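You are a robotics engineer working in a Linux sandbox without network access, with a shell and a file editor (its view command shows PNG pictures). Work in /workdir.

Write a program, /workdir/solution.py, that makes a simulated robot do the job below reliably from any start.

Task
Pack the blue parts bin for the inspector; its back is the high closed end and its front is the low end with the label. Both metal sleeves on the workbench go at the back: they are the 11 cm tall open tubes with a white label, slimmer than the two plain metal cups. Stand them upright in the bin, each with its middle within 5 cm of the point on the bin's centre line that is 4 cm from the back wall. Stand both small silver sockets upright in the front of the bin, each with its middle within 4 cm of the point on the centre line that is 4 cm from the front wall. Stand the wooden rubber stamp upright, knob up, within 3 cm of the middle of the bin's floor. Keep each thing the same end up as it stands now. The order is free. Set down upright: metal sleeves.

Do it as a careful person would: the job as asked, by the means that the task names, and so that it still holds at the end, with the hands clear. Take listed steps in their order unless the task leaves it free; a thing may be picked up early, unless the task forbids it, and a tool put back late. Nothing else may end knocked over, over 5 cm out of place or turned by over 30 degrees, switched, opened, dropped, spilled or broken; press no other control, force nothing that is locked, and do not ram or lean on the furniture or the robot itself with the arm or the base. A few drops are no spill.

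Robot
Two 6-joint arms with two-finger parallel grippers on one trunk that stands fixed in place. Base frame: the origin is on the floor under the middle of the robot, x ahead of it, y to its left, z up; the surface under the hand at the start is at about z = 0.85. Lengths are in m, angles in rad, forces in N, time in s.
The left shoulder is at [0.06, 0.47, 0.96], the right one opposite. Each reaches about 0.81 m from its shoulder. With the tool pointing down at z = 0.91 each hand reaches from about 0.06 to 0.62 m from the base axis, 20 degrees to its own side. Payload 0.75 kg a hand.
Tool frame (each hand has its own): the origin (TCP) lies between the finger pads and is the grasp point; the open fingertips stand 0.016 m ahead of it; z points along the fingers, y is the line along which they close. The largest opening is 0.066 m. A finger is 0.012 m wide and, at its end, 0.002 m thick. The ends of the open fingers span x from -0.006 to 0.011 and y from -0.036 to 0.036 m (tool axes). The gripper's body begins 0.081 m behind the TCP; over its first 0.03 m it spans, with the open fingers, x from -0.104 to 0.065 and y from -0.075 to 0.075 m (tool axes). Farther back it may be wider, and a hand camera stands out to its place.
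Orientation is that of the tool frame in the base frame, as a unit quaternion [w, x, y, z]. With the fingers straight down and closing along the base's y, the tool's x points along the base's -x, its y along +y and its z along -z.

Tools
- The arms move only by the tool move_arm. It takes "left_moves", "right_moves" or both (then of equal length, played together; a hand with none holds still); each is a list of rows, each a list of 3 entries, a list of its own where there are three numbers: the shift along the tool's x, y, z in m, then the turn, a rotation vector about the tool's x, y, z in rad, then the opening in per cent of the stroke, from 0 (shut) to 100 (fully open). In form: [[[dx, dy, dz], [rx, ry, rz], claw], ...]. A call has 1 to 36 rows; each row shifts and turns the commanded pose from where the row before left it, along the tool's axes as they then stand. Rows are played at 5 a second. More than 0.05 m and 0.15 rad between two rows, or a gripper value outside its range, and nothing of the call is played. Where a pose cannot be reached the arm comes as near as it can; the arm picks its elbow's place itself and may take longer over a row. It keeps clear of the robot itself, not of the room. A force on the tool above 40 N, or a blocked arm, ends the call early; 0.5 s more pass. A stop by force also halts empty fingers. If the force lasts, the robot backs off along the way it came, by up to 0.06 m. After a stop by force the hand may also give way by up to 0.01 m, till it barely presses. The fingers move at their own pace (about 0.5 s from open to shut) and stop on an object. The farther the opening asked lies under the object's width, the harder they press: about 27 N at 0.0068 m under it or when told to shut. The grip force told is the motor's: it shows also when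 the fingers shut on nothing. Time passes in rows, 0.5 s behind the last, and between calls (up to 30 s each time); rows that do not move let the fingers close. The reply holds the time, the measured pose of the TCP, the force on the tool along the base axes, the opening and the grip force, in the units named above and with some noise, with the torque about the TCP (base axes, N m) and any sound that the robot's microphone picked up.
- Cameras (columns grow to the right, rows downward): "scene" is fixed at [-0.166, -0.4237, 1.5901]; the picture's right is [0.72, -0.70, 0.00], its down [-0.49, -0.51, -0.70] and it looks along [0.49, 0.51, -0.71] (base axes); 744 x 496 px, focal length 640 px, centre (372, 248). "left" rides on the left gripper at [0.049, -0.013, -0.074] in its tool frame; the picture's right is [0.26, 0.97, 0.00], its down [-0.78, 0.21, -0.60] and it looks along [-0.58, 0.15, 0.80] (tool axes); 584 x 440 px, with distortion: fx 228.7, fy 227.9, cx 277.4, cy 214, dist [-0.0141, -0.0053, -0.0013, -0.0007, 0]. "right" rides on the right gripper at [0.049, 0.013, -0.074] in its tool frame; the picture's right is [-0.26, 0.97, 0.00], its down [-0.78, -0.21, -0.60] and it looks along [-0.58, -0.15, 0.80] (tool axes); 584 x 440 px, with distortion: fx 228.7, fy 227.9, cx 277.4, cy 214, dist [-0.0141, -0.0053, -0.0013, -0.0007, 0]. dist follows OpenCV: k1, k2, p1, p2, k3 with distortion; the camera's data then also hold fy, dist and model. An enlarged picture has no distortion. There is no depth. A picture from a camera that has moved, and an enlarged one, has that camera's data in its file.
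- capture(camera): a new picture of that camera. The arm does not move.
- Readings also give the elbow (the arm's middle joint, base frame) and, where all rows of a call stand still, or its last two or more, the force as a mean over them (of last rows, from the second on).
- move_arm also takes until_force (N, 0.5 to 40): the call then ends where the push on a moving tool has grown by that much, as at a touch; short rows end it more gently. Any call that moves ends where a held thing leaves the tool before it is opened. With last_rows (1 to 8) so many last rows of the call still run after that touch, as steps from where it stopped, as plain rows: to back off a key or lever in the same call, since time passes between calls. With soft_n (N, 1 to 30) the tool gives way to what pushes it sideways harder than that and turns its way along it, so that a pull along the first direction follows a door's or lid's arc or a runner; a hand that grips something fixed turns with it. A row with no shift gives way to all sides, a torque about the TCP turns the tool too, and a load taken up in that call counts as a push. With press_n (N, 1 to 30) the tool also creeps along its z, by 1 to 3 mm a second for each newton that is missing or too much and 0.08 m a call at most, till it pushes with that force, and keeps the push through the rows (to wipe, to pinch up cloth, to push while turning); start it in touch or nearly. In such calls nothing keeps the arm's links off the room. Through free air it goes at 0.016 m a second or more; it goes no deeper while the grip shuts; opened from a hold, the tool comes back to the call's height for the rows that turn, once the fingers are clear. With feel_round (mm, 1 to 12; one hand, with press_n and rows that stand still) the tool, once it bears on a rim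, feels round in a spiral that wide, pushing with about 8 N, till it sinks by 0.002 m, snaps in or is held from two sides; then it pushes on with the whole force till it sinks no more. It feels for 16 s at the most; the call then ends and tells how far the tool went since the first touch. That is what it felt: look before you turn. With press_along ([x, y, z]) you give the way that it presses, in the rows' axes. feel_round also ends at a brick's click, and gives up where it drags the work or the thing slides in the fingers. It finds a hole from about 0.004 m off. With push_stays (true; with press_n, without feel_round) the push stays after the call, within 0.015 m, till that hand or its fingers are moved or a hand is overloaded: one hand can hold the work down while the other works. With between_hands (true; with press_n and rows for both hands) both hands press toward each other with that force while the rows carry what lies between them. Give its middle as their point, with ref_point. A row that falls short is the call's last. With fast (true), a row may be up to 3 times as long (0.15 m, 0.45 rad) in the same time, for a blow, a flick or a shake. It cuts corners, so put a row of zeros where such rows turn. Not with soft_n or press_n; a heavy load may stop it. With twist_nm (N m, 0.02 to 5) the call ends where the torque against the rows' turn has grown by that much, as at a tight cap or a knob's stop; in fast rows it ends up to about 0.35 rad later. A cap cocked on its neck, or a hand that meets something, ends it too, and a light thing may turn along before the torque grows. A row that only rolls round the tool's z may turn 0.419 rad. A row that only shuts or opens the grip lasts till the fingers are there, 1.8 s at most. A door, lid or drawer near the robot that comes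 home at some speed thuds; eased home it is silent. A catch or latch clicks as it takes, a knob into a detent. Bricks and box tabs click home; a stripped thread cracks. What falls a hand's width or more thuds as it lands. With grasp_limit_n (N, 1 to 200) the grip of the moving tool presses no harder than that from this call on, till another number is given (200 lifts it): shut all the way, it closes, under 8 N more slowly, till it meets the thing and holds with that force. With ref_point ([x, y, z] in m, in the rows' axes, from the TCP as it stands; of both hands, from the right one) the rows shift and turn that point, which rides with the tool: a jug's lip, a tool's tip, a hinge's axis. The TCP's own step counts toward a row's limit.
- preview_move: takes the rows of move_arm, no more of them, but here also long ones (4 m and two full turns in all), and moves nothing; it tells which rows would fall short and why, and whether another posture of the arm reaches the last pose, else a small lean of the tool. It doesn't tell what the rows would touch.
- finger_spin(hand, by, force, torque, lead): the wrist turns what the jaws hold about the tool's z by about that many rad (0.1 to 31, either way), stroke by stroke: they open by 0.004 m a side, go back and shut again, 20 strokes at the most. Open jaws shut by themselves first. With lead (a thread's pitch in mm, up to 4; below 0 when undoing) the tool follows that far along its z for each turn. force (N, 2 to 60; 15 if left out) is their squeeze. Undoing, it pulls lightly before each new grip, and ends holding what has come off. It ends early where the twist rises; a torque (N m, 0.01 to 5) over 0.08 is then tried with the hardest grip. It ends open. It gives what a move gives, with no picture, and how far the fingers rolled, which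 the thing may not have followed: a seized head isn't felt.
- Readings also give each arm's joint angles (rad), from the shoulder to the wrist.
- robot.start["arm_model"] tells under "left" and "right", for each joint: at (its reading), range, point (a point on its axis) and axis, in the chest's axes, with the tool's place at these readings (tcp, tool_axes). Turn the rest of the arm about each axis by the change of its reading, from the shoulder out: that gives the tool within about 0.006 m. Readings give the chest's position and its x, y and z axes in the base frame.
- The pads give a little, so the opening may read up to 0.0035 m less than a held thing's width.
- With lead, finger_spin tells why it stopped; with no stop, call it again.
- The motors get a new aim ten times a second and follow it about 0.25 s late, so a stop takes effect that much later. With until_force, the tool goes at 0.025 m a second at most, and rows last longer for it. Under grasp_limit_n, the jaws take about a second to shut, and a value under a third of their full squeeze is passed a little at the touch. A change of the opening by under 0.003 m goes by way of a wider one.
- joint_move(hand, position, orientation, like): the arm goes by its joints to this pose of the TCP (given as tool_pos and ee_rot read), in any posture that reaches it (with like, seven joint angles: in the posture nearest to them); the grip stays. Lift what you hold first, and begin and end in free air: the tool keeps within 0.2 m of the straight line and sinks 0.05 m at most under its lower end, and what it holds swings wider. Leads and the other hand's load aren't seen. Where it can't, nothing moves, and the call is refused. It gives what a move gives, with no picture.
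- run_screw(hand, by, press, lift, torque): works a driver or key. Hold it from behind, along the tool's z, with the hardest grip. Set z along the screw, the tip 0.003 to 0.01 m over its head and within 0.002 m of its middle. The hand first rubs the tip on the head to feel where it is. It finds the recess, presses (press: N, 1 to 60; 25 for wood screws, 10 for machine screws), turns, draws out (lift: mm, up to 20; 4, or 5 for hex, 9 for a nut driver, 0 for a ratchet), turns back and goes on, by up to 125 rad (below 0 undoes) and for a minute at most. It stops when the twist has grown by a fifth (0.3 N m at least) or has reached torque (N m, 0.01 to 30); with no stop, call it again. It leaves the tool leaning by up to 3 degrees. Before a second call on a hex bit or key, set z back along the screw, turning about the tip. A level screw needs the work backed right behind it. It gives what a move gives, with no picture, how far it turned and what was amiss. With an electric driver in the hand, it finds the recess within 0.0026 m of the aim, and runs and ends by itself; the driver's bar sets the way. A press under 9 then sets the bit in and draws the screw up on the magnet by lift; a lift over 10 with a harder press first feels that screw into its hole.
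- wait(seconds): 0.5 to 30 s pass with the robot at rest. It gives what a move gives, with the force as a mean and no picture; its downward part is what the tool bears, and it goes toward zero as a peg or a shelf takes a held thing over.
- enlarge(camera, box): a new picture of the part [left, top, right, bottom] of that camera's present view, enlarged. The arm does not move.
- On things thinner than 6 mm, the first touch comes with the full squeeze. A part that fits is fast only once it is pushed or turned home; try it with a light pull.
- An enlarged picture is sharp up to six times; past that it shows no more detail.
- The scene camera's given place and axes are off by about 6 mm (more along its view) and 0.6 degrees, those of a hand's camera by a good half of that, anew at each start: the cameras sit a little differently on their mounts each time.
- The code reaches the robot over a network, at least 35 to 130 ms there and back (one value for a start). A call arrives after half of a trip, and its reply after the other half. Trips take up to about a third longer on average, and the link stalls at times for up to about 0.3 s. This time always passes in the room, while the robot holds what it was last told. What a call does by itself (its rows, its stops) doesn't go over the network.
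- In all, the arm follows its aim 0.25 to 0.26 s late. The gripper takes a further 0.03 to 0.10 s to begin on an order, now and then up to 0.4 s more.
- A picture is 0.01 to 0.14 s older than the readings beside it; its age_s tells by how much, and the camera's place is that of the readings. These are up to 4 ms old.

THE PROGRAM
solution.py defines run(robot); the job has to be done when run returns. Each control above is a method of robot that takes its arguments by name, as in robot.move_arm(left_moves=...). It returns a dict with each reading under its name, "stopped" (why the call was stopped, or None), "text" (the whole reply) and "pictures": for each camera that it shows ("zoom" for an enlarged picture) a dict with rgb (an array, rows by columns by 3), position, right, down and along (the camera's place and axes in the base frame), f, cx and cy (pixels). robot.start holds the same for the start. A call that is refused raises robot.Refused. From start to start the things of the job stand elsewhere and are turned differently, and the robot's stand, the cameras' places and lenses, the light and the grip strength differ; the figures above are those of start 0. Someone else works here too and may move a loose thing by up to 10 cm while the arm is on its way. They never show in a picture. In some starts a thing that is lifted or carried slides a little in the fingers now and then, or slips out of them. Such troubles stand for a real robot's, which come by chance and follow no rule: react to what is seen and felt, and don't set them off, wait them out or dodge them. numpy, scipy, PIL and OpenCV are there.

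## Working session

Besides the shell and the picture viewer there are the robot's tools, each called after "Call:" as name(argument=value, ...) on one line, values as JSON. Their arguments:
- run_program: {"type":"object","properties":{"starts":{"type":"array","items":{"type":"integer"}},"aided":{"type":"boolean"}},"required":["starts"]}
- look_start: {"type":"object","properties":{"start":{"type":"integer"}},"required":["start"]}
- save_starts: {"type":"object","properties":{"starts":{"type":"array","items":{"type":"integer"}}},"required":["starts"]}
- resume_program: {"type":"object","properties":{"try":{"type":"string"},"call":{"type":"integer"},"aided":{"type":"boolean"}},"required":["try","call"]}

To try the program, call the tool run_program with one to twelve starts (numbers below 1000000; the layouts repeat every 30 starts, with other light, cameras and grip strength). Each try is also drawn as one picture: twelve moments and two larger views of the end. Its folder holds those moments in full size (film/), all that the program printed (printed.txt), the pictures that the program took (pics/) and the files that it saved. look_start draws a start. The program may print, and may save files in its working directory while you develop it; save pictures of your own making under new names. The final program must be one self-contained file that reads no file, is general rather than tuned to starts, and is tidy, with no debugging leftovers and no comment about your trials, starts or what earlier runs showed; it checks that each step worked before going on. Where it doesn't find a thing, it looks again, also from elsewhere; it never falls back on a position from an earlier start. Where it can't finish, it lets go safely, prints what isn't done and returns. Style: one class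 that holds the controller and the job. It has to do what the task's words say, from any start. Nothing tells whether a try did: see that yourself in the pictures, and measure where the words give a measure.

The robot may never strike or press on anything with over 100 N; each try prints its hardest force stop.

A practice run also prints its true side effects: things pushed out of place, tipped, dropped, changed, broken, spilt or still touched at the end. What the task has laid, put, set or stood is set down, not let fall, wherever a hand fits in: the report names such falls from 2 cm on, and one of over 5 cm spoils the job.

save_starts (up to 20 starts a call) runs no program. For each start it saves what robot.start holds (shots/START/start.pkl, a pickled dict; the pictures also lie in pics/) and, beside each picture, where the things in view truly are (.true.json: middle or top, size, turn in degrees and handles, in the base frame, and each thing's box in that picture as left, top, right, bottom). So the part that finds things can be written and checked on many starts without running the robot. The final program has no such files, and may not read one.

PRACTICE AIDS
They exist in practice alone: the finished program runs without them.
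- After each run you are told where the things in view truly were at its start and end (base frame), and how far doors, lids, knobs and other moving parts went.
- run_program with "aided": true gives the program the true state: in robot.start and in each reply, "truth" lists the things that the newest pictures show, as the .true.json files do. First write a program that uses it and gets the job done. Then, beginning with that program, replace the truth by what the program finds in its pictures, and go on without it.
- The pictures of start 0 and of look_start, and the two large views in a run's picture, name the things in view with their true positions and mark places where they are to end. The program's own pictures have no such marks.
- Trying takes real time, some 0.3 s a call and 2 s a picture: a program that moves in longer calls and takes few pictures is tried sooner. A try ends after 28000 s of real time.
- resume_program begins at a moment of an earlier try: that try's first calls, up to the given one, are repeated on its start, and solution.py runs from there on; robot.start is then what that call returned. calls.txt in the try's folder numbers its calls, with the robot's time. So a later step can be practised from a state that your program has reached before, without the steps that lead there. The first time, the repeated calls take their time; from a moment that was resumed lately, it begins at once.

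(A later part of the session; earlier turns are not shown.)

```bash
cd /workdir && cat src/b_motion.py
```

```text
    # ------------------------------------------------------------------ kinematics

    @staticmethod
    def forward(hand, joints):
        """Tool pose at these joint angles."""
        q = np.moveaxis(joints, -1, 0)
        return (shift(*SHOULDER[hand]) @ turn("z", q[0]) @ turn("y", q[1]) @ shift(UPPER_ARM)
                @ turn("y", q[2]) @ shift(FOREARM) @ turn("x", q[3]) @ turn("y", q[4])
                @ turn("x", q[5]) @ WRIST_TO_TOOL)

    @staticmethod
    def wrist(hand, pose):
        """The wrist's place, from the shoulder."""
        return pose[..., :3, 3] - WRIST_TO_TCP * pose[..., :3, 2] - SHOULDER[hand]

    def stretch(self, hand, pose):
        return np.linalg.norm(self.wrist(hand, pose), axis=-1)

    def joints(self, hand, pose):
        """Joint angles for a tool pose, with the elbow up."""
        wrist = self.wrist(hand, pose)
        span = np.clip(np.linalg.norm(wrist, axis=-1), 0.02, UPPER_ARM + FOREARM - 1e-6)
        heading = np.arctan2(wrist[..., 1], wrist[..., 0])
        rise = np.arctan2(wrist[..., 2], np.hypot(wrist[..., 0], wrist[..., 1]))
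        spare = UPPER_ARM ** 2 - FOREARM ** 2
        upper = rise + np.arccos((span ** 2 + spare) / (2 * UPPER_ARM * span))
        fore = rise - np.arccos((span ** 2 - spare) / (2 * FOREARM * span))
        rest = turn("y", fore) @ turn("z", -heading) @ pose @ np.linalg.inv(WRIST_TO_TOOL)
        return np.stack([heading, -upper, upper - fore,
                         np.arctan2(rest[..., 1, 0], -rest[..., 2, 0]),
                         np.arccos(np.clip(rest[..., 0, 0], -1, 1)),
                         np.arctan2(rest[..., 0, 1], rest[..., 0, 2])], -1)

    def within_limits(self, hand, pose):
        """Whether the joints keep clear of their ends and of the straight wrist."""
        q = np.moveaxis(self.motors_for(hand, pose), -1, 0)
        return ((q[2] < 2.5) & (abs(q[3]) < 1.3) & (q[4] > 0.4) & (q[4] < 2.12)
                & (abs(q[5]) < 2.85))

    def read_pose(self, hand):
        """Tool pose as the motors tell it."""
        w, x, y, z = self.readings[f"{hand}_ee_rot"]
        pose = shift(*self.readings[f"{hand}_tool_pos"])
        pose[:3, :3] = Rotation.from_quat([x, y, z, w]).as_matrix()
        return pose

    @staticmethod
    def stand(hand, estimate):
        """How an arm as a whole sits off its told place."""
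        return shift(*SHOULDER[hand]) @ nudge(estimate[STAND[hand]]) @ shift(*-SHOULDER[hand])

    def true_pose(self, hand, motors, estimate):
        """Where the tool truly is when the motors read these angles."""
        return self.stand(hand, estimate) @ self.forward(hand, motors + estimate[OFFSETS[hand]])

    def motors_for(self, hand, pose):
        """What the motors read when the tool truly is at this pose."""
        pose = np.linalg.inv(self.stand(hand, self.estimate)) @ pose
        return self.joints(hand, pose) - self.estimate[OFFSETS[hand]]

    def motors(self, hand):
        return self.joints(hand, self.read_pose(hand))

    def tool_pose(self, hand):
        return self.true_pose(hand, self.motors(hand), self.estimate)

    def gap(self, hand):
        return self.readings[f"{hand}_finger_gap"]

    # ---------------------------------------------------------------------- motion

    def between(self, hand, first, last, parts):
        """Poses along a straight way; the wrist rolls the way round that its range allows."""
        tilt = np.cross(first[:3, 2], last[:3, 2])
        tilt = unit(tilt) * np.arctan2(np.linalg.norm(tilt), first[:3, 2] @ last[:3, 2])
        poses = np.tile(first, (len(parts), 1, 1))
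        poses[:, :3, 3] += np.outer(parts, last[:3, 3] - first[:3, 3])
        poses[:, :3, :3] = Rotation.from_rotvec(np.outer(parts, tilt)).as_matrix() @ first[:3, :3]
        start, end = self.joints(hand, first)[5], self.joints(hand, last)[5]
        return poses @ turn("z", start + parts * (end - start) - self.joints(hand, poses)[:, 5])

    def play(self, hand, aims, speed, **options):
        """Send the arm through these commanded poses. True if it went all the way."""
        rows, before = [], self.motors(hand)
        for aim in aims:
            first = self.aim[hand]
            for count in range(1, 400):
                poses = self.between(hand, first, aim, np.linspace(0, 1, count + 1))
                steps = np.array([step_between(*pair) for pair in zip(poses, poses[1:])])
                length, angle = np.linalg.norm(steps.reshape(-1, 2, 3), axis=2).max(0)
                if length <= speed / 5 and angle <= min(0.14, 0.03 + 0.6 * speed):
                    break
            rows += [[step[:3].tolist(), step[3:].tolist(), self.opening[hand]] for step in steps]
            self.aim[hand] = aim
        for begin in range(0, len(rows), 36):
            self.readings = self.robot.move_arm(**{f"{hand}_moves": rows[begin:begin + 36]},
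                                                **options)
            if self.readings["stopped"] or "out of reach" in self.readings["text"]:
                self.aim[hand] = self.read_pose(hand)
                self.last_way[hand] = np.zeros(6)
                return False
        if len(rows) > 2:
            way = self.joints(hand, poses[-1]) - self.joints(hand, poses[len(poses) // 2 - 1])
        else:
            way = self.motors(hand) - before
        self.last_way[hand] = np.where(abs(way) > 0.002, np.sign(way), self.last_way[hand])
        return True

    def travel(self, hand, *poses, speed=0.22):
        """Go through these true poses, to within a centimetre or two."""
        return self.play(hand, self.forward(hand, self.motors_for(hand, np.array(poses))), speed)

    def creep(self, hand, pose, tolerance=0.0015, tries=4, speed=0.05):
        """Go to a true pose nearby, making up for each joint's lag and dead band."""
        goal = self.motors_for(hand, pose)
        for _ in range(tries):
            miss = step_between(self.tool_pose(hand), pose)
            if np.linalg.norm(miss[:3]) < tolerance and np.linalg.norm(miss[3:]) < 0.02:
                break
            error = goal - self.motors(hand)
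            way = np.where(abs(error) > DEAD_BAND / 3, np.sign(error), self.last_way[hand])
            lead = (self.joints(hand, self.aim[hand]) + error - goal
                    + (way - self.last_way[hand]) * DEAD_BAND)
            aim = self.forward(hand, goal + np.clip(lead, -5 * DEAD_BAND, 5 * DEAD_BAND))
            self.last_way[hand] = way
            if not self.play(hand, [aim], speed):
                return False
        return True

    def set_gap(self, hand, gap, **options):
        """Open or shut the fingers with the arm at rest."""
        self.opening[hand] = float(np.clip(100 * gap / STROKE, 0, 100))
        return self.play(hand, [self.aim[hand]] * 3, 0.05, **options)

    def park(self, hand):
        """Lift the empty hand and take it out of the way of the other."""
        self.rise(hand)
        self.opening[hand] = 100.0
        self.travel(hand, shift(0.27, 0.5 * SIDE[hand], 1.14) @ TOOL_DOWN)

    def rise(self, hand, height=1.07):
        """Take the hand up to where it clears the bin and the things."""
        pose = self.tool_pose(hand)
        if pose[2, 3] < height - 0.02:
            self.travel(hand, self.eased(hand, shift(z=height - pose[2, 3]) @ pose))

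    def eased(self, hand, pose, pivot=(0.0, 0.0, 0.0), limit=0.58):
        """The pose leant outward, about a point of the tool, till the arm reaches it."""
        centre = carry_points(pose, np.asarray(pivot)[..., None, :])[..., 0, :]
        inward = SHOULDER[hand] + self.estimate[STAND[hand]][:3] - centre
        lever = self.wrist(hand, pose) + SHOULDER[hand] - centre
        far, long = np.linalg.norm(inward, axis=-1), np.linalg.norm(lever, axis=-1)
        now = np.arccos(np.clip((inward * lever).sum(-1) / (far * long), -1, 1))
        most = np.arccos(np.clip((far ** 2 + long ** 2 - limit ** 2) / (2 * far * long), -1, 1))
        lean = unit(np.cross(lever, inward)) * np.maximum(now - most, 0)[..., None]
        swing = Rotation.from_rotvec(lean.reshape(-1, 3)).as_matrix().reshape(lean.shape + (3,))
        eased = pose.copy()
        eased[..., :3, 3] -= centre
        eased[..., :3, :] = swing @ eased[..., :3, :]
        eased[..., :3, 3] += centre
        return eased
```

```bash
cd /workdir && cat src/c_pictures.py
```

```text
    # -------------------------------------------------------------------- pictures

    @staticmethod
    def told_pose(picture):
        """A camera's pose as it comes with its picture."""
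        left, _, right = np.linalg.svd(
            np.column_stack([picture["right"], picture["down"], picture["along"]]))
        pose = shift(*picture["position"])
        pose[:3, :3] = left @ right
        return pose

    def make_view(self, camera, picture):
        """A picture with all that is needed to relate its pixels to the room."""
        lens = np.array([[picture["f"], 0, picture["cx"] - 0.5],
                         [0, picture.get("fy", picture["f"]), picture["cy"] - 0.5], [0, 0, 1]])
        rgb = np.asarray(picture["rgb"], np.float32)
        straight = cv2.initUndistortRectifyMap(
            lens, np.asarray(picture.get("dist", np.zeros(5)), float), None, lens,
            rgb.shape[1::-1], cv2.CV_32FC1)
        rgb = cv2.remap(rgb, *straight, cv2.INTER_CUBIC, borderMode=cv2.BORDER_REPLICATE)
        view = SimpleNamespace(camera=camera, rgb=rgb.clip(0, 255), focal=np.diag(lens)[:2],
                               centre=lens[:2, 2], told=self.told_pose(picture), slack=np.zeros(6))
        if camera in HANDS:
            view.joints = self.joints(camera, view.told @ np.linalg.inv(self.told_mount[camera]))
        view.pose = self.camera_pose(view, self.estimate)
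        view.free = np.ones(view.rgb.shape[:2], np.float32)
        if camera in HANDS:
            for side in (-1, 1):
                outline = self.project(view, self.finger_outline(self.gap(camera)) * [1, side, 1],
                                       self.told_mount[camera] @ nudge(self.estimate[MOUNT[camera]]))
                for part in (outline[:8], outline[4:]):
                    cv2.fillConvexPoly(view.free, cv2.convexHull(part.round().astype(np.int32)), 0)
        return view

    @staticmethod
    def finger_outline(gap):
        """Corners of the cross-sections of the finger at +y, from its tip back."""
        return np.array([[x, gap / 2 + y, z] for z, xs, ys in FINGER for x in xs for y in ys])

    def look(self, camera, box=None):
        """Take a picture, or an enlarged part of one."""
        if box is None:
            return self.make_view(camera, self.robot.capture(camera=camera)["pictures"][camera])
        reply = self.robot.enlarge(camera=camera, box=[int(edge) for edge in box])
        return self.make_view(camera, reply["pictures"]["zoom"])

    def camera_pose(self, view, estimate):
        """Where a view's camera truly was, going by a calibration."""
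        pose = view.told
        if view.camera in HANDS:
            pose = self.true_pose(view.camera, view.joints, estimate) @ self.told_mount[view.camera]
        return pose @ nudge(estimate[MOUNT[view.camera]])

    @staticmethod
    def project(view, points, pose=None):
        """Pixel positions of points; those behind the camera land outside the picture."""
        pose = view.pose if pose is None else pose
        local = (points - pose[:3, 3]) @ pose[:3, :3]
        flat = local[..., :2] / np.maximum(local[..., 2:], 1e-4)
        return np.clip(flat, -20, 20) * view.focal + view.centre

    def viewpoint(self, hand, target, span, rise, swing, roll):
        """Tool pose that has a point well in the hand camera's view.

        The wrist lies `span` from the shoulder, `rise` above level and `swing` to the side
        of the line to the point; `roll` is the last joint's angle.
        """
        away = target - SHOULDER[hand]
        heading = np.arctan2(away[1], away[0]) + swing * SIDE[hand]
        wrist = (shift(*SHOULDER[hand]) @ turn("z", heading) @ turn("y", -rise) @ shift(span))[:3, 3]
        frame = shift(*wrist) @ TOOL_DOWN
        sight = np.array([0.049 - 0.2 * (np.linalg.norm(target - wrist) - 0.125), 0,
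                          np.linalg.norm(target - wrist)])
        for _ in range(6):
            frame = frame @ turn("z", roll - self.joints(hand, frame @ shift(z=WRIST_TO_TCP))[5])
            wanted = unit((target - wrist) @ frame[:3, :3])
            frame = frame @ nudge(np.r_[0, 0, 0, np.cross(unit(sight), wanted)])
        return frame @ shift(z=WRIST_TO_TCP)

    # --------------------------------------------------------- the bin, calibration

    def match_fingers(self, view, brightness, mount, reach):
        """Points on the open fingers' edges, where they are found, and the edges' normals."""
        parts = np.linspace(0.2, 0.8, 8)[:, None, None]
        corners = np.array([FINGER_CORNERS, (FINGER_CORNERS * [1, -1, 1])[::-1]])
        first, last = corners[:, :-1].reshape(-1, 3), corners[:, 1:].reshape(-1, 3)
        points, ahead = [(first + (parts + lead) * (last - first)).reshape(-1, 3) for lead in (0, 0.1)]
        pixels = self.project(view, points, mount)
        normals = unit((self.project(view, ahead, mount) - pixels)[:, ::-1] * [1, -1])
        steps = np.arange(-reach - 1, reach + 1.01, 0.125)
        line = sample(brightness, pixels[:, None] + steps[:, None] * normals[:, None])
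        best = (line[:, 16:] - line[:, :-16]).argmax(1) + 8
        return points, pixels + steps[best, None] * normals, normals

    def calibrate_mount(self, hand, views):
        """Fit a hand camera's mount to the fingers, which stay dark in all of its views."""
        views = [view for view in views if view.camera == hand]
        brightness = np.percentile([view.rgb.mean(2) for view in views], 75, axis=0).astype(np.float32)
        part = MOUNT[hand]
        certainty = np.diag(FIRST_DOUBT[part] ** -2.0)
        for reach in (30, 20, 10, 5, 3, 3):
            mounts = self.told_mount[hand] @ nudge(self.estimate[part] + 1e-6 * np.eye(7, 6, -1))
            points, found, normals = self.match_fingers(views[0], brightness, mounts[0], reach)
            miss, *moved = [((self.project(views[0], points, mount) - found) * normals).sum(1)
                            for mount in mounts]
            slope = (np.array(moved) - miss) / 1e-6
            trust = 0.08 / ((reach / 6) ** 2 + miss ** 2)
            self.doubt[part, part] = np.linalg.inv((slope * trust) @ slope.T + certainty)
            self.estimate[part] -= self.doubt[part, part] @ (
                (slope * trust) @ miss + certainty @ self.estimate[part])

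    @staticmethod
    def bin_frame(place):
        return shift(place[..., 0], place[..., 1], BENCH) @ turn("z", place[..., 2])

    @property
    def bin_pose(self):
        return self.bin_frame(self.estimate[BIN])

    @staticmethod
    def bin_shape():
        """The bin's outer faces, and points with directions along its edges."""
        def ring(half, z, front_radius=0.0095, back_radius=0.004):
            radius = np.repeat([front_radius, back_radius, back_radius, front_radius], 4)[:, None]
            angles = np.radians([start + part for start in (180, 270, 0, 90)
                                 for part in (0, 30, 60, 90)])
            corners = np.repeat([[-1, -1], [1, -1], [1, 1], [-1, 1]], 4, 0) * np.subtract(half, radius)
            return np.c_[corners + radius * np.c_[np.cos(angles), np.sin(angles)], np.full(16, z)]

        top, foot = ring(BIN_TOP, BIN_HEIGHT), ring(BIN_BOTTOM, 0.001)
        floor = ring(BIN_INSIDE, BIN_FLOOR + 0.002, 0.015, 0.015)
        low = foot + (top - foot) * BIN_FRONT_HEIGHT / BIN_HEIGHT
        label = np.array([[-BIN_TOP[0], y, z] for y, z in
                          ((0.06, 0.062), (-0.06, 0.062), (-0.06, 0.026), (0.06, 0.026))])
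        faces = [[foot[i], foot[i + 1], top[i + 1], top[i]] for i in range(15)]
        faces += [[foot[i], foot[i + 1], foot[14 - i], foot[15 - i]] for i in range(7)]
        faces += [[foot[15], foot[0], low[0], low[15]], [low[15], low[0], label[1], label[0]], label]
        lines = [(level[i], level[i + 1]) for level in (top, foot) for i in (3, 7, 11)]
        lines += [(low[15], low[0]), *zip(foot, top)]
        outer = len(lines)
        lines += [(floor[i], floor[(i + 1) % 16]) for i in (3, 7, 11, 15)]
        points, along, on_floor = [], [], []
        for number, (first, last) in enumerate(lines):
            count = int(np.linalg.norm(last - first) / (0.006 if number < outer else 0.01))
            points += list(np.linspace(first, last, 2 * count + 1)[1::2])
            along += [unit(last - first)] * count
            on_floor += [number >= outer] * count
        return SimpleNamespace(faces=np.array(faces), points=np.array(points),
                               along=np.array(along), on_floor=np.array(on_floor))

    def bin_outline(self, view, frame):
        """Edge points of the bin that a view shows: numbers, pixels and outward normals."""
        shape = self.shape
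        eye = (view.pose[:3, 3] - frame[:3, 3]) @ frame[:3, :3]
        rays = unit(shape.points - eye)
        aside = unit(np.cross(rays, shape.along))
        corners = shape.faces - eye
        fences = np.cross(corners, np.roll(corners, -1, 1))
        fences *= np.sign((fences[:, 0] * corners[:, 2]).sum(1))[:, None, None]
        one, other = [((fences @ (rays + way * aside).T) > 0).all(1).any(0) for way in (1e-5, -1e-5)]
        outward = np.where(one[:, None], -aside, aside)
        outward[shape.on_floor] = np.cross(shape.along[shape.on_floor], [0, 0, 1])
        at_rim = shape.points + rays * ((BIN_HEIGHT - shape.points[:, 2]) / rays[:, 2])[:, None]
        seen = (one != other) | (shape.on_floor & (abs(at_rim[:, :2]) < [0.1, 0.06]).all(1))
        numbers = np.flatnonzero(seen)
        pixels, ahead, beside = [self.project(view, carry_points(frame, (shape.points + step)[seen]))
                                 for step in (0, 1e-4 * shape.along, 1e-4 * outward)]
        normals = unit(1e4 * (ahead - pixels)[:, ::-1] * [1, -1])
        normals *= np.sign((normals * (beside - pixels)).sum(1))[:, None]
        inside = ((pixels > 2) & (pixels < np.subtract(view.free.shape[::-1], 3))).all(1)
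        return numbers[inside], pixels[inside], normals[inside]

    def match_bin(self, view, reach):
        """Find the bin's edges within `reach` pixels of where they are expected."""
        numbers, pixels, normals = self.bin_outline(view, self.bin_pose)
        view.expected = 0
        if len(numbers) == 0:
            return numbers, pixels, normals
        on_floor = self.shape.on_floor[numbers]
        view.expected = int(((sample(view.free, pixels[None])[0] > 0.99) & ~on_floor).sum())
        steps = np.arange(-reach - 3, reach + 3.01, 0.5)
        line = pixels[:, None] + steps[:, None] * normals[:, None]
        across = normals[:, None, ::-1] * [1, -1]
        colour = sum(sample(view.rgb, line + k * across) for k in (-1.2, 0, 1.2)) / 3
        free, blue = sample(view.free, line) > 0.99, blueness(colour)
        contrast = np.linalg.norm(colour[:, 7:-5] - colour[:, 5:-7], axis=2)
        contrast[on_floor] = (colour[on_floor, 4:-8] - colour[on_floor, 8:-4]).sum(2)
        fitting = ((blue[:, :-12] > np.maximum(blue[:, 12:] + 0.13, 0.1)) & (blue[:, 12:] < 0.15)
                   & (blue[:, 4:-8] - blue[:, 8:-4] > 0.05))
        fitting[on_floor] = (blue[on_floor, 12:] > 0.25) & (blue[on_floor, :-12] > 0.15) & (reach < 10)
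        steps = steps[6:-6]
        merit = contrast * (fitting & free[:, :-12] & free[:, 12:]) * np.exp(-0.25 * (steps / reach) ** 2)
        row, best = np.arange(len(merit)), merit[:, 1:-1].argmax(1) + 1
        before, peak, after = [contrast[row, best + k] for k in (-1, 0, 1)]
        fine = np.clip(0.5 * (before - after) / np.minimum(before - 2 * peak + after, -1e-6), -1, 1)
        found = pixels + (steps[best] + 0.5 * fine)[:, None] * normals
        good = merit[row, best] > 8
        return numbers[good], found[good], normals[good]

    def calibrate(self, views, reaches):
        """Fit joint offsets, camera mounts and the bin's place to the bin's edges.

        Each view's camera may also lie a little off the common model (its slack).
        """
        prior, certainty = self.estimate.copy(), np.linalg.inv(self.doubt)
        stiffness = np.diag(VIEW_SLACK ** -2.0)
        for reach in reaches:
            matches = [self.match_bin(view, reach) for view in views]
            for _ in range(2):
                total, pull = certainty.copy(), certainty @ (prior - self.estimate)
                terms = []
                for view, match in zip(views, matches):
                    weight, push = self.edge_forces(view, *match, reach)
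                    effect = self.effect_on_view(view)
                    give = np.linalg.inv(weight + stiffness)
                    total += effect.T @ stiffness @ give @ weight @ effect
                    pull += effect.T @ stiffness @ give @ (push + weight @ view.slack)
                    terms.append((give @ (push + weight @ view.slack), give @ weight @ effect))
                change = np.linalg.solve(total, pull)
                self.estimate = self.estimate + change
                for view, (alone, shared) in zip(views, terms):
                    view.slack = alone - shared @ change
                    view.pose = self.camera_pose(view, self.estimate) @ nudge(view.slack)
        self.doubt = np.linalg.inv(total)

    def edge_forces(self, view, numbers, found, normals, reach):
        """Normal equations for the move of a camera that lays the bin on its found edges."""
        points = carry_points(self.bin_pose, self.shape.points[numbers])
        poses = [view.pose, *(view.pose @ nudge(1e-6 * np.eye(6)))]
        miss, *moved = [((self.project(view, points, pose) - found) * normals).sum(1) for pose in poses]
        slope = (np.array(moved) - miss) / 1e-6
        view.matched = int(((abs(miss) < 1.2) & ~self.shape.on_floor[numbers]).sum())
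        trust = 0.15 / ((reach / 6) ** 2 + miss ** 2)
        return (slope * trust) @ slope.T, -(slope * trust) @ miss

    def effect_on_view(self, view):
        """How each estimated number moves a camera against the bin."""
        def relative(estimate):
            return np.linalg.inv(self.bin_frame(estimate[BIN])) @ self.camera_pose(view, estimate)

        effect, now = np.zeros((6, len(self.estimate))), relative(self.estimate)
        steps = 1e-6 * np.eye(len(self.estimate))
        parts = [part[view.camera] for part in (OFFSETS, STAND, MOUNT) if view.camera in part]
        for i in np.r_[(*parts, BIN)]:
            effect[:, i] = step_between(now, relative(self.estimate + steps[i])) / 1e-6
        return effect

    def bin_overlap(self, views, places):
        """For each place of the bin, how well its faces cover the blue of the views."""
        frames, total = self.bin_frame(places), np.zeros(len(places))
        faces = self.shape.faces[[3, 7, 11, 18, 22]]
        for view in views:
            shrink = 4
            votes = np.where(blueness(view.rgb) > 0.2, 1.0, -1.0) * view.free
            if view.camera == "scene":
                votes[(votes < 0) & (view.rgb.max(2) < 70)] = -0.3
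            votes = cv2.resize(votes, None, fx=1 / shrink, fy=1 / shrink, interpolation=cv2.INTER_AREA)
            pixels = self.project(view, carry_points(frames, faces.reshape(-1, 3)))
            pixels = (((pixels + 0.5) / shrink - 0.5) * 16).astype(np.int32).reshape(len(places), -1, 4, 2)
            distance = np.linalg.norm(frames[:, :3, 3].mean(0) - view.pose[:3, 3])
            area = (shrink * distance / view.focal[0]) ** 2
            for i, polygons in enumerate(pixels):
                cover = np.zeros(votes.shape, np.uint8)
                for polygon in polygons:
                    cv2.fillConvexPoly(cover, polygon, 1, shift=4)
                total[i] += votes[cover > 0].sum() * area
        return total / len(views)

    def search_bin(self, views):
        """The bin's rough place (x, y, heading) and the blue area that speaks for it."""
        places = np.array(list(product(np.arange(0.2, 0.61, 0.04), np.arange(-0.48, 0.49, 0.04),
                                       np.radians(np.arange(0, 180, 30)))))
        best = places[self.bin_overlap(views, places).argmax()]
        for step, turns in ((0.015, np.arange(0, 360, 10)), (0.005, np.r_[-9:10:3, 171:190:3])):
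            span = step * np.arange(-2, 3)
            places = best + np.array(list(product(span, span, np.radians(turns))))
            overlap = self.bin_overlap(views, places)
            best = places[overlap.argmax()]
        return best, overlap.max()
```

```bash
cd /workdir && cat src/d_things.py
```

```text
    # -------------------------------------------------------------- finding things

    @staticmethod
    def edge_field(view):
        """Per pixel, the doubled direction of the edge there, times how clear it is."""
        if not hasattr(view, "edges"):
            image = cv2.GaussianBlur(np.sqrt(view.rgb + 20), None, 0.8)
            dx, dy = cv2.Sobel(image, -1, 1, 0) / 8, cv2.Sobel(image, -1, 0, 1) / 8
            xx, yy, xy = [cv2.GaussianBlur(term.mean(2), None, 0.7)
                          for term in (dx * dx, dy * dy, dx * dy)]
            strength = xx + yy + 0.08 ** 2
            free = cv2.erode(view.free, np.ones((5, 5)), borderValue=0)
            view.edges = np.dstack([free * (yy - xx) / strength, free * -2 * xy / strength, free])
        return view.edges

    @staticmethod
    def outline(kind, eyes):
        """Short pieces of a thing's outline as each eye sees it: middles and extents."""
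        radius, height = SIZE[kind]
        angles = np.linspace(0, 2 * np.pi, 20, endpoint=False)[:, None]
        eyes, up = eyes[:, None], np.array([0, 0, 1.0])

        def circle(z, r, first, second):
            return (z * up + r * (np.cos(angles) * first + np.sin(angles) * second),
                    r * angles[1] * (np.cos(angles) * second - np.sin(angles) * first))

        if kind == "stamp":
            sight = unit(eyes - KNOB_HEIGHT * up)
            level = unit(np.cross(sight, up + 0.001))
            pieces = [circle(KNOB_HEIGHT, radius, level, np.cross(sight, level))]
            halves = np.diag(STAMP_BASE) * [1, 1, 0.5]
            for axis, first, second in product(range(3), (-1, 1), (-1, 1)):
                faces = np.array([first * halves[axis - 1], second * halves[axis - 2]])
                middle = halves[2] + faces.sum(0)
                on_outline = ((eyes - middle) @ faces.T).prod(-1, keepdims=True) < 0
                parts = np.linspace(-1, 1, 9 - 2 * axis)[1::2, None]
                pieces.append((middle + parts * halves[axis],
                               on_outline * 1.2 * halves[axis] / len(parts)))
        else:
            pieces = []
            for z, outward in ((0, -1), (height, 1)):
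                points, extents = circle(z, radius - 0.0008, *np.eye(3)[:2])
                near = ((eyes - points) * points)[..., :2].sum(-1, keepdims=True) > 0
                end_on = outward * (eyes[..., 2:] - z) > 0
                pieces.append((points, extents * np.where(end_on, 1, 0.4 * near)))
            distance = np.linalg.norm(eyes[..., :2], axis=-1, keepdims=True)
            toward, part = unit(eyes * [1, 1, 0]), np.minimum(radius / distance, 1)
            for side in (-1, 1):
                foot = radius * (part * toward + side * np.sqrt(1 - part ** 2) * np.cross(up, toward))
                pieces.append((foot + np.linspace(0, height * up, 11)[1::2],
                               0.6 * height / 5 * up * (part < 1)))
        pieces = [np.broadcast_arrays(points, extents, eyes)[:2] for points, extents in pieces]
        return [np.concatenate(column, 1) for column in zip(*pieces)]

    def hidden(self, view, kind, points):
        """Whether the bin or a thing of another kind stands between the camera and the points."""
        to_bin = np.linalg.inv(self.bin_pose)
        eye = (to_bin @ view.pose)[:3, 3]
        rays = carry_points(to_bin, points) - eye
        hidden = np.zeros(len(points), bool)
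        for axis, side in product((0, 1), (-1, 1)):
            part = (side * BIN_TOP[axis] - eye[axis]) / (rays[:, axis] + 1e-9)
            hit = eye + part[:, None] * rays
            wall = BIN_FRONT_HEIGHT if (axis, side) == (0, -1) else BIN_HEIGHT
            hidden |= (part > 0) & (part < 1) & (abs(hit[:, 1 - axis]) < BIN_TOP[1 - axis]) & (hit[:, 2] < wall)
        rays = points - view.pose[:3, 3]
        ranges = np.linalg.norm(rays, axis=1, keepdims=True)
        for thing in self.things:
            if thing.found and thing.kind != kind:
                radius, height = SIZE[thing.kind]
                balls = (thing.pose[:3, 3] - view.pose[:3, 3]
                         + np.outer(np.linspace(0.15, 0.85, 4) * height, thing.pose[:3, 2]))
                along = rays @ balls.T / ranges
                hidden |= ((along < ranges) & ((balls ** 2).sum(1) - along ** 2 < radius ** 2)).any(1)
        return hidden

    def colours_at(self, view, points):
        """What a view shows at these points; black where they lie outside it."""
        pixels = self.project(view, points).round().astype(int)
        inside = np.clip(pixels, 0, np.subtract(view.free.shape[::-1], 1))
        return view.rgb[inside[:, 1], inside[:, 0]] * (inside == pixels).all(1, keepdims=True)

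    def likeness(self, views, kind, poses):
        """For each pose, how well the views show such a thing there: 0 is not at all, 1 fully."""
        total, weight = np.zeros(len(poses)), np.zeros(len(poses))
        heads = poses[:, :3, 3] + poses[:, :3, 2] * 0.8 * SIZE[kind][1]
        colours = np.array([self.colours_at(view, heads) for view in views])
        fitting = is_wood(colours) if kind == "stamp" else np.ones(colours.shape[:2], bool)
        for view, colour, fits in zip(views, colours, fitting):
            shown = np.flatnonzero(colour.any(1) & fitting.any(0))
            shown = shown[~self.hidden(view, kind, heads[shown])]
            for batch in np.array_split(shown, len(shown) // 4000 + 1) if len(shown) else ():
                local = np.linalg.inv(view.pose) @ poses[batch]
                eyes = -(local[:, None, :3, 3] @ local[:, :3, :3])[:, 0]
                points, extents = self.outline(kind, eyes)
                points, extents = carry_points(local, points), extents @ local[:, :3, :3].mT
                depth = np.maximum(points[..., 2:], 0.01)
                flat = points[..., :2] / depth
                dx, dy = np.moveaxis((extents[..., :2] - flat * extents[..., 2:]) / depth * view.focal, -1, 0)
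                length = np.hypot(dx, dy) + 1e-9
                edge = sample(self.edge_field(view), flat * view.focal + view.centre)
                fit = (((dx * dx - dy * dy) * edge[..., 0] + 2 * dx * dy * edge[..., 1]) / length).sum(1)
                total[batch] += fit * fits[batch]
                weight[batch] += (length * edge[..., 2]).sum(1)
        return total / (weight + 800 * SIZE[kind][0] * np.sqrt(len(views)))

    def refine(self, views, kind, pose, axes, steps):
        """The likeliest pose nearby and its likeness.

        `steps` are the first shifts and turns to try along and about the frame `axes`.
        """
        trials = np.array(list(product(*[(0, -step, step) if step else (0,) for step in steps])))
        for size in np.repeat(0.5 ** np.arange(5), 2):
            poses = axes @ nudge(size * trials) @ np.linalg.inv(axes) @ pose
            likeness = self.likeness(views, kind, poses)
            pose = poses[likeness.argmax()]
        return pose, likeness.max()

    @staticmethod
    def postures(kind, fallen):
        """The ways that a thing can stand, or lie, with its middle over the origin."""
        radius, height = SIZE[kind]
        if not fallen:
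            return turn("z", HEADINGS[:12 if kind == "stamp" else 1])
        flat = turn("x", np.pi / 2) @ shift(z=-height / 2)
        if kind == "stamp":
            propped = shift(z=0.024) @ turn("y", 1.83) @ shift(z=-height / 2)
            return np.concatenate([turn("z", HEADINGS) @ pose
                                   for pose in (shift(z=STAMP_BASE[1]) @ flat, propped)])
        return turn("z", np.arange(0, np.pi, 0.26 if kind == "socket" else 0.13)) @ shift(z=radius) @ flat

    def search(self, views, kind, centre, reach, fallen=False):
        """The likeliest places of such things near a point: likeness and pose, the best first."""
        radius, height = SIZE[kind]
        step = 0.003 if kind == "socket" else 0.006
        x, y = np.meshgrid(*[np.arange(max(low, middle - reach), min(high, middle + reach), step)
                             for (low, high), middle in zip(BENCH_AREA, centre)])
        places = shift(x.ravel(), y.ravel())
        places[:, 2, 3] = self.ground(places)
        postures = self.postures(kind, fallen)
        scores = np.array([self.likeness(views, kind, places @ posture) for posture in postures])
        sightings = []
        for _ in range(6 if len(places) else 0):
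            posture, place = np.unravel_index(scores.argmax(), scores.shape)
            steps = [step / 2, step / 2, 0, 0, 0, 0.08 * (len(postures) > 1)]
            pose, likeness = self.refine(
                views, kind, places[place] @ postures[posture], places[place], steps)
            sightings.append((likeness, pose))
            scores[:, np.linalg.norm((places - places[place])[:, :2, 3], axis=1) < 1.7 * radius] = -1
        return sorted(sightings, key=lambda sighting: -sighting[0])
```

```bash
cd /workdir && cat src/e_plan.py; cat src/g_job.py
```

```text
    # -------------------------------------------------------------------- planning

    def hand_points(self, gap):
        """Points all over the gripper, in tool axes."""
        def along(corners, spacing):
            corners = np.asarray(corners)
            counts = np.linalg.norm(np.diff(corners, axis=0), axis=1) // spacing + 1
            return np.concatenate([np.linspace(first, last, int(count), endpoint=False) for
                                   first, last, count in zip(corners, corners[1:], counts)]
                                  + [corners[-1:]])

        finger = np.concatenate([along(self.finger_outline(gap)[i::4], 0.011) for i in range(4)])
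        body = [(x, y, z) for half, profile in BODY for x, z in along(profile, 0.02)
                for y in np.linspace(-half, half, int(half / 0.01) + 2)]
        return np.concatenate([finger, finger * [1, -1, 1], body])

    def in_bin(self, pose):
        return (abs((np.linalg.inv(self.bin_pose) @ pose)[..., :2, 3]) < BIN_TOP).all(-1)

    def obstacles(self, moved, place):
        """What may be in the way of a thing at a place, as prisms with rounded corners.

        Each is a frame, two half lengths of its core, a radius around that and a height.
        The bin's walls are thickened on the side away from the place.
        """
        length, width = BIN_MOUTH
        if self.in_bin(place):
            prisms = [(shift(length), BIN_LIP, width, 0, BIN_HEIGHT),
                      (shift(-length - 0.008), 0.009, width, 0, BIN_FRONT_HEIGHT)]
            for side in (-1, 1):
                prisms += [(shift(y=side * (width + 0.009)), length, 0.009, 0, BIN_HEIGHT),
                           (shift(-length - 0.004, side * width), 0.004, BIN_POST, 0, BIN_HEIGHT)]
        else:
            prisms = [(np.eye(4), *BIN_TOP, 0.002, BIN_HEIGHT)]
        prisms = [(self.bin_pose @ shift(z=0.002) @ frame, *size) for frame, *size in prisms]
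        for thing in self.things:
            if thing is not moved and thing.found:
                prisms += self.prisms(thing.kind, thing.pose)
        return prisms

    @staticmethod
    def prisms(kind, pose):
        radius, height = SIZE[kind]
        prisms = [(pose, 0, 0, radius + (0 if kind in GOAL else 0.01), height)]
        if kind == "stamp":
            prisms.append((pose, *STAMP_BASE[:2], 0, STAMP_BASE[2]))
        if kind == "housing":
            prisms.append((pose, 0, 0, 0.125, 0.008))
        return prisms

    @staticmethod
    def clearance(prisms, poses, points):
        """For each pose of a set of points, its least distance from the prisms (up to 5 cm)."""
        least = np.full(len(poses), 0.05)
        if len(poses) == 0:
            return least
        extent = np.linalg.norm(points, axis=1).max() + 0.05
        points = np.c_[points, np.ones(len(points))].T.astype(np.float32)
        for frame, length, width, radius, height in prisms:
            local = (np.linalg.inv(frame @ shift(z=height / 2)) @ poses).astype(np.float32)
            if (abs(local[:, :2, 3]) - (length, width)).max(1).min() > extent + radius:
                continue
            x, y, z = [abs(local[:, i] @ points) - half
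                       for i, half in enumerate((length, width, height / 2))]
            x, y, z = np.maximum(x, 0), np.maximum(y, 0), np.maximum(z, 0)
            level = np.maximum(np.sqrt(x * x + y * y) - radius, 0)
            least = np.minimum(least, np.sqrt((level * level + z * z).min(1)))
        return least

    @staticmethod
    def risk(clearance):
        """The cost of coming this close to something."""
        return np.where(clearance > 0.002, 0.008 / np.maximum(clearance, 0.002), np.inf) ** 2

    @staticmethod
    def grips(kind):
        """Tool poses in a thing's frame, by heading and pitch."""
        height, depth, _ = GRIP[kind]
        return (shift(z=height) @ turn("z", HEADINGS[:, None]) @ TOOL_DOWN @ turn("y", PITCHES)
                @ shift(-PAD_X, 0, -depth))

    def above(self, hand, place, grip, height):
        """The tool's pose with a thing held that high over a place, leaning if it must."""
        return self.eased(hand, shift(z=height) @ place @ grip, np.linalg.inv(grip)[..., :3, 3])

    def grip_costs(self, hand, thing, place, grips):
        """By heading and pitch, the cost of taking up or setting down a thing at a place."""
        grips = grips.reshape(-1, 4, 4)
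        way = np.array([self.above(hand, place, grips, height) for height in (0, 0.06, 0.11, 0.165)])
        lean = np.arccos(np.clip((way[..., :3, 2] * (place @ grips)[:, :3, 2]).sum(-1), -1, 1))
        slant = np.arccos(np.clip(-way[0, :, 2, 2], -1, 1))
        possible = (self.within_limits(hand, way).all(0) & (lean[0] < 0.07) & (lean[-1] < 0.6)
                    & (slant < 1.0))
        costs = np.where(possible, 0, np.inf)
        costs += (lean[0] / 0.03) ** 2 + (lean[2] / 0.2) ** 2 + (slant / 0.7) ** 2
        costs += (np.maximum(self.stretch(hand, way[0]) - 0.55, 0) / 0.03) ** 2

        radius, height = SIZE[thing.kind]
        body = [(radius * np.cos(angle), radius * np.sin(angle), z)
                for angle in HEADINGS[::2] for z in np.linspace(0, height, 2 + int(height / 0.04))]
        prisms, points = self.obstacles(thing, place), self.hand_points(GRIP[thing.kind][2])
        heights = way[0, :, 2, :3] @ points.T + way[0, :, 2, 3:] - self.ground(place)
        room = (heights + np.where(points[:, 2] > 0, 0.004, -0.004)).min(1)
        for level, poses in enumerate(way[:3]):
            some = possible & (room > 0.002) & ((lean[level] > 0.01) | (level == 0))
            around = self.clearance(prisms, poses[some] @ np.linalg.inv(grips[some]), np.array(body))
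            if place is thing.pose:
                around += 0.004 if level else 1
            room[some] = np.minimum.reduce(
                [room[some], around, self.clearance(prisms, poses[some], points)])
        return (costs + self.risk(room)).reshape(len(HEADINGS), -1)

    def costs_at(self, thing, places, grips):
        """Grip costs by hand, place, heading and pitch."""
        return np.array([[self.grip_costs(hand, thing, place, grips) for place in places]
                         for hand in HANDS])

    def ground(self, place):
        return BENCH + BIN_FLOOR * self.in_bin(place)

    def heading_costs(self, thing, place):
        """The cost of a thing's standing at a place, by how it is turned there."""
        if thing.kind != "stamp":
            return np.zeros(len(HEADINGS))
        prisms = self.obstacles(thing, place)
        for slot in self.slots("sleeve"):
            prisms += self.prisms("sleeve", slot)
        base = np.array(list(product(np.linspace(-1, 1, 7), (-1, 0, 1), (0.2,)))) * STAMP_BASE
        return self.risk(self.clearance(prisms, place @ turn("z", HEADINGS), base))

    def slots(self, kind):
        """Places in the bin for a kind of thing, well within what the job allows."""
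        spots = np.array({"sleeve": SLEEVE_SLOTS,
                          "stamp": list(product((-0.016, -0.008), (-0.011, 0, 0.011))),
                          "socket": list(product((-0.075, -0.066, -0.056), np.arange(-4, 5) * 0.007))}[kind])
        spots = spots[np.hypot(spots[:, 0] - GOAL[kind][0], spots[:, 1]) < GOAL[kind][1] - 0.008]
        return self.bin_pose @ shift(*spots.T, BIN_FLOOR)

    def slot_costs(self, thing, slots, grips):
        """Grip costs at the slots, with what each slot costs a like thing that is to follow."""
        costs = self.costs_at(thing, slots, grips)
        spots = (np.linalg.inv(self.bin_pose) @ slots)[:, :2, 3]
        centre, allowed = GOAL[thing.kind]
        costs += (np.hypot(spots[:, 0] - centre, spots[:, 1])[:, None, None] / allowed) ** 4
        if any(other.kind == thing.kind and other is not thing and not self.is_packed(other)
               for other in self.things):
            apart = np.linalg.norm((spots[:, None] - spots) / [0.045, 0.027], axis=2) > 1
            later = np.where(apart, np.minimum(costs.min((0, 2, 3)), 50), 50).min(1)
            costs += (later - later.min())[:, None, None]
        return costs

    def rests(self):
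        """Places to stand a thing for a while: in the bin, and on the bench among the things."""
        grid = np.array(list(product(np.arange(0.15, 0.6, 0.03), np.arange(-0.48, 0.49, 0.03))))
        bench = [shift(x, y, BENCH) for x, y in grid
                 if cv2.pointPolygonTest(self.work_area, (x, y), True) > -0.005]
        return ([place for place in bench if not self.in_bin(place)]
                + [self.bin_pose @ shift(x, y, BIN_FLOOR)
                   for x, y in product((-0.04, -0.01, 0.02), (-0.02, 0, 0.02))])

    def best_move(self, thing, grips, picks, places, costs):
        """The cheapest way to take a thing to one of these places, given the grips' costs."""
        best = SimpleNamespace(cost=np.inf)
        turned = np.arange(len(HEADINGS))[:, None] - np.arange(len(HEADINGS))
        for (arm, hand), (number, place) in product(enumerate(HANDS), enumerate(places)):
            total = costs[arm, number, :, None] + picks[arm]
            if total.min() < best.cost:
                total += self.heading_costs(thing, place)[turned, None]
            if total.min() < best.cost:
                put, taken, pitch = np.unravel_index(total.argmin(), total.shape)
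                best = SimpleNamespace(cost=total.min(), hand=hand, grip=grips[taken, pitch],
                                       place=place @ turn("z", HEADINGS[put - taken]))
        return best

    def plan(self, thing, held=None):
        """A thing's next move: into its slot, or to a rest from which that is easier.

        With `held`, a move under way, its hand and grip are the only ones to begin with.
        """
        grips = self.grips(thing.kind)
        if held:
            grips = np.concatenate([grips, turn("z", HEADINGS[:, None]) @ held.grip], 1)
            picks = np.full((len(HANDS), *grips.shape[:2]), np.inf)
            picks[HANDS.index(held.hand), 0, -1] = 0
        else:
            picks = self.costs_at(thing, [thing.pose], grips)[:, 0]
        slots = self.slots(thing.kind)
        at_slots = self.slot_costs(thing, slots, grips)
        direct = self.best_move(thing, grips, picks, slots, at_slots)
        if direct.cost < picks.min() + at_slots.min() + REGRIP:
            return direct
        rests = self.rests()
        at_rests = self.costs_at(thing, rests, grips)
        once_held = np.minimum(at_slots.min((1, 2), keepdims=True), 1000 if held else np.inf)
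        for _ in range(2):
            by_rests = at_rests + REGRIP + (at_rests + once_held).min((0, 2, 3), keepdims=True)
            once_held = np.minimum(once_held, by_rests.min((1, 2), keepdims=True))
        relay = self.best_move(thing, grips, picks, rests, by_rests)
        return min(direct, relay, key=lambda move: move.cost)

    def is_packed(self, thing):
        place = np.linalg.inv(self.bin_pose) @ thing.pose
        centre, allowed = GOAL[thing.kind]
        return (thing.found and place[2, 2] > 0.99
                and np.hypot(place[0, 3] - centre, place[1, 3]) < allowed - 0.002)

    def survey(self):
        for hand in HANDS:
            self.park(hand)
        views = [self.look("scene")]
        place, area = self.search_bin(views)
        print('bin', place, area)
        target = np.array([*place[:2], BENCH + 0.07])
        for hand in HANDS:
            side = SIDE[hand]
            tour = [((0.33, 0.38 * side, BENCH), 0.46, 0.95, 0.0, 0.0),
                    ((0.36, 0.22 * side, BENCH), 0.5, 0.85, 0.1, -0.7),
                    (target, 0.55, 0.8, 0.25, -1.7), (target, 0.56, 0.66, 0.0, -0.8),
                    (target, 0.55, 0.76, -0.35, 0.0), (target, 0.56, 0.7, 0.0, 1.9),
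                    (target, 0.42, 0.95, 0.0, 1.0), (target, 0.44, 0.95, 0.45, 0.0),
                    ((0.3, 0.12 * side, BENCH), 0.5, 0.75, 0.0, 0.0),
                    ((0.33, 0.33 * side, BENCH), 0.42, 0.95, -0.6, 0.0)]
            for point, span, rise, swing, roll in tour:
                self.travel(hand, self.viewpoint(hand, np.array(point), span, rise, swing, roll * side))
                views.append(self.look(hand))
            self.park(hand)
        return views, place
```

```bash
cd /workdir && cat dev/rec.py dev/off.py dev/phys.py dev/t11.py dev/p1.py; cat solution.py
```

```text
"""dev only: records every call; fake robot for kinematic checks"""
import pickle,numpy as np,cv2,time
class Rec:
    def __init__(s,robot): s.r=robot; s.start=robot.start; s.Refused=robot.Refused; s.f=open('calls.pkl','wb'); s.n=0; s.put('start',{},robot.start)
    def put(s,name,kw,r):
        r=dict(r); r['pictures']={k:{a:b for a,b in p.items() if a!='rgb'} for k,p in r.get('pictures',{}).items()}
        pickle.dump((name,kw,r),s.f); s.f.flush()
    def __getattr__(s,name):
        def f(**kw):
            r=getattr(s.r,name)(**kw); s.n+=1; s.put(name,kw,r); s.last=r
            if name in('move_arm','wait'):
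                extra=[l for l in r['text'].split('\n') if not l.startswith(('time','left_','right_','chest','left joints','right joints','head pan'))]
                if extra or r['stopped']: print('  !! call',s.n,'t',r['time'],r['stopped'],extra)
            return r
        return f
def load(run,pics=True):
    import glob
    out=[]
    with open(run+'/calls.pkl','rb') as f:
        while True:
            try: out.append(pickle.load(f))
            except EOFError: break
    files=[f for f in sorted(glob.glob(run+'/pics/*.png')) if not f.split('/')[-1].startswith('000')]
    k=0
    for i,(n,kw,r) in enumerate(out):
        for c,p in r['pictures'].items():
            if i==0: p['file']=f'{run}/pics/000_{c}.png'
            else: p['file']=files[k]; k+=1
            if pics: p['rgb']=cv2.imread(p['file'])[...,::-1].copy()
    return out
def things(tr):
    out={}
    for t in tr:
        if 'centre' in t: out.setdefault(t['name'],[]).append(t)
    return out
import os; os.environ['OMP_NUM_THREADS']='1'; os.environ['OPENBLAS_NUM_THREADS']='1'
import sys,pickle,time,glob; sys.path.insert(0,'/workdir/dev')
from main import *; from rec import *; from mont import mont
from cam import circ,draw
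np.set_printoptions(suppress=True,linewidth=220,precision=1)
def offline(run,upto=None):
    L=load(run); b=BinPacker(SimpleNamespace(start=L[0][2])); V=[]; T={}
    for i,(n,kw,r) in enumerate(L[:upto]):
        if 'time' in r: b.readings=r
        for k,v in things(r.get('truth',[])).items():
            if len(v)>=len(T.get(k,[])): T[k]=v
        if n in('capture','enlarge'):
            v=b.make_view(kw['camera'],list(r['pictures'].values())[0]); v.call=i; v.truth=things(r.get('truth',[])); V.append(v)
    return b,V,T
def bgr(v): return np.ascontiguousarray(v.rgb[...,::-1]).clip(0,255).astype(np.uint8)
def calibrated(run):
    b,V,T=offline(run); b.estimate,b.doubt,sl=pickle.load(open(run+'/cal.pkl','rb'))
    for v,s in zip(V,sl): v.slack=s; v.pose=b.camera_pose(v,b.estimate)@nudge(s)
    return b,V,T
def show_bin(b,v):
    im=bgr(v); n,p,_=b.bin_outline(v,b.bin_pose); m,f,nr=b.match_bin(v,3)
    for i,q in zip(n,p):
        if i in m:
            k=list(m).index(i); draw(im,np.array([q,q+(f[k]-q)*10]),(0,255,0))
        else: cv2.circle(im,tuple(q.round().astype(int)),1,(0,0,255),-1)
    return im
NAME={'socket':'socket','sleeve':'metal sleeve','stamp':'rubber stamp','cup':'filter bowl','housing':'filter housing'}
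def show_thing(b,v,kind,pose,im=None,k=1,col=(0,255,0)):
    if im is None: im=cv2.resize(bgr(v),None,fx=k,fy=k,interpolation=cv2.INTER_CUBIC)
    P,E=b.outline(kind,(np.linalg.inv(pose)@v.pose)[None,:3,3])
    for p,e in zip(P[0],E[0]):
        if e.any(): draw(im,b.project(v,carry_points(pose,np.array([p-e/4,p+e/4]))),col,k)
    return im
import os,sys,pickle; os.environ['OMP_NUM_THREADS']='1'
from main import *
from rec import Rec,things
np.set_printoptions(suppress=True,linewidth=220,precision=1)
NAME={'socket':'socket','sleeve':'metal sleeve','stamp':'rubber stamp'}
def run(robot):
    s=int(os.getcwd().split('start')[-1]); sys.stdout=open('log.txt','w',1); R=Rec(robot); b=BinPacker(R)
    b.estimate,b.doubt,_=pickle.load(open(f'/workdir/runs/007_start{s}/cal.pkl','rb'))
    from lay import truth
    T=truth(s%30); B=T['parts bin'][0]; G=b.bin_pose@np.linalg.inv(b.bin_frame(np.r_[B['centre'][:2],np.radians(B['yaw']+90)]))
    for h in HANDS: b.park(h)
    def tell(tag,h,kind,goal=None,pic=False):
        if pic: b.look(h)
        t=b.tool_pose(h); c=things(R.last.get('truth',[])).get(NAME[kind],[]); o=''
        if c:
            c=min(c,key=lambda c:np.linalg.norm(c['centre']-t[:3,3])); p=carry_points(G,np.array([c['centre']]))[0]; o='rel %s z %.0f tilt %s yaw %s'%((p-t[:3,3])@t[:3,:3]*1e3,(c['foot_top_z'][0]-.85)*1e3,c.get('tilt'),c.get('yaw'))
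        print('  %-7s'%tag,'' if goal is None else 'err %s %.1f'%((t-goal)[:3,3]*1e3,np.degrees(np.linalg.norm(step_between(t,goal)[3:]))),'gap %.1f'%(b.gap(h)*1e3),b.readings[h+'_finger_force'],b.readings[h+'_wrist_force'],o)
    def trial(h,kind,c,side,pitch,dep=.098):
        print(h,kind,side,pitch,dep); P=G@shift(c[0],c[1],BENCH); d=P[:3,3]-SHOULDER[h]; yaw=np.arctan2(d[1],d[0])
        if kind=='stamp': P=P@turn('z',np.pi/2); yaw-=np.pi/2
        hg,pz={'socket':(.02,.01),'sleeve':(dep,.006),'stamp':(.062,.006)}[kind]
        g=shift(z=hg)@turn('z',yaw)@TOOL_DOWN@turn('y',np.radians(pitch))@shift(-.0035,side*.0278,-pz); op=.026 if side else .066
        b.opening[h]=100.;b.rise(h); b.travel(h,b.eased(h,shift(z=1.07-(P@g)[2,3])@P@g),shift(z=.055)@P@g); v=b.look(h)
        P2,l=b.refine([v],kind,P,np.eye(6)[:3]*[[.002],[.002],[.001]]); print('  seen',(P2-P)[:3,3]*1e3,round(l,2))
        if l<.4: return
        P,l=b.refine([v],kind,P,np.eye(6)[:2]*.002); b.opening[h]=100*op/.066
        for z,n in((.035,3),(.015,1),(0,1),(0,2)): goal=shift(z=z)@P@g; b.creep(h,goal,tries=n); tell('z%.0f'%(z*1e3),h,kind,goal)
        b.set_gap(h,0); tell('shut',h,kind,goal); g=np.linalg.inv(P)@b.tool_pose(h)
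        b.travel(h,shift(z=.04)@goal,b.eased(h,shift(z=.16)@goal),speed=.12); tell('lifted',h,kind,pic=True)
        b.travel(h,b.eased(h,shift(z=.16)@goal@turn('z',.6)),b.eased(h,shift(z=.16)@goal),shift(z=.04)@goal,speed=.15)
        for z,n in((.025,3),(.01,1),(0,1),(-.003,1)): goal=shift(z=z)@P@g; b.creep(h,goal,tries=n); tell('z%.0f'%(z*1e3),h,kind,goal,pic=z==.01)
        b.set_gap(h,op); tell('open',h,kind,goal); b.creep(h,shift(z=.03)@goal,tries=1); tell('up',h,kind,shift(z=.03)@goal,pic=True); b.rise(h)
        return (np.linalg.inv(G)@P)[:3,3]
    R_=lambda n:min(T[n],key=lambda t:t['centre'][1])['centre']
    c=R_('metal sleeve')
    for p,d in((-30,.088),(-40,.088),(0,.088),(-30,.088),(-30,.098),(-40,.098),(-30,.098),(0,.098)):
        if c is not None: c=trial('right','sleeve',c,0,p,d)
from off import *
# single-view search and in-hand fit on the physics runs
for run in sorted(glob.glob('runs/008_*'))+['runs/009_start37']:
    s=run.split('start')[-1]; L=load(run); b=BinPacker(SimpleNamespace(start=L[0][2])); b.estimate,b.doubt,_=pickle.load(open(f'runs/007_start{s}/cal.pkl','rb')); o=[];o2=[]
    for i,(n,kw,r) in enumerate(L):
        if 'time' in r: b.readings=r
        if n!='capture': continue
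        h=kw['camera']; v=b.make_view(h,r['pictures'][h]); t=b.tool_pose(h); T=things(r['truth']); g=b.gap(h)
        kind,c=min([(k,c) for k in GOAL for c in T.get(NAME[k],[])],key=lambda kc:np.linalg.norm(kc[1]['centre'][:2]-t[:2,3]))
        if g>.065:
            S={k:b.search([v],k,t[:2,3],.13) for k in GOAL}; tr=lambda k,p:min([np.linalg.norm(c['centre'][:2]-p[:2,3]) for c in T.get(NAME[k],[])]+[1])<.015
            o.append('%s %.2f/'%(kind[:2],max([l for l,p in S[kind] if tr(kind,p)]+[0]))+','.join('%.0f'%(100*max(l for l,p in S[k] if not tr(k,p))) for k in GOAL))
    print(s,' '.join(o))
from off import *
from lay import truth
st=pickle.load(open('shots/0/start.pkl','rb'))
def world(s,seed=None):
    b=BinPacker(SimpleNamespace(start=st)); T=truth(s); B=T['parts bin'][0]; b.estimate[BIN]=[*B['centre'][:2],np.radians(B['yaw']+90)]
    b.things=[SimpleNamespace(found=True,kind=k,pose=shift(*t['centre'][:2],BENCH)@turn('z',np.pi/2)) for k,n in NAME.items() for t in T.get(n,[])]
    pts=[t.pose[:2,3] for t in b.things if t.kind in GOAL]+list(carry_points(b.bin_pose,np.array([[x*(BIN_TOP[0]-.03),y*(BIN_TOP[1]-.03),0] for x in(-1,1) for y in(-1,1)]))[:,:2])
    b.work_area=cv2.convexHull(np.float32(pts)); return b
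def one(s):
    b=world(s); t0=time.time(); o='%2d'%s
    for t in sorted([t for t in b.things if t.kind in GOAL],key=lambda t:(list(GOAL).index(t.kind),-t.pose[1,3])):
        o+=' |'+t.kind[:2]
        for k in range(3):
            m=b.plan(t)
            if m.cost==np.inf: o+=' FAIL'; break
            t.pose=m.place; q=(np.linalg.inv(b.bin_pose)@t.pose if b.in_bin(t.pose) else t.pose)[:2,3]*1e3
            o+=' %s %.0f p%.0f'%(m.hand[0].upper(),m.cost,np.degrees(np.arcsin(m.grip[2,0])))+('' if b.is_packed(t) else '(%.0f,%.0f)'%tuple(q))
            if b.is_packed(t): break
    return o+'  t%.0f'%(time.time()-t0)
if __name__=='__main__':
    from multiprocessing import Pool
    for o in Pool(2).imap(one,[int(a) for a in sys.argv[1:]] or range(30)): print(o)
import sys; sys.path.insert(0,'/workdir/dev')
from phys import run
```

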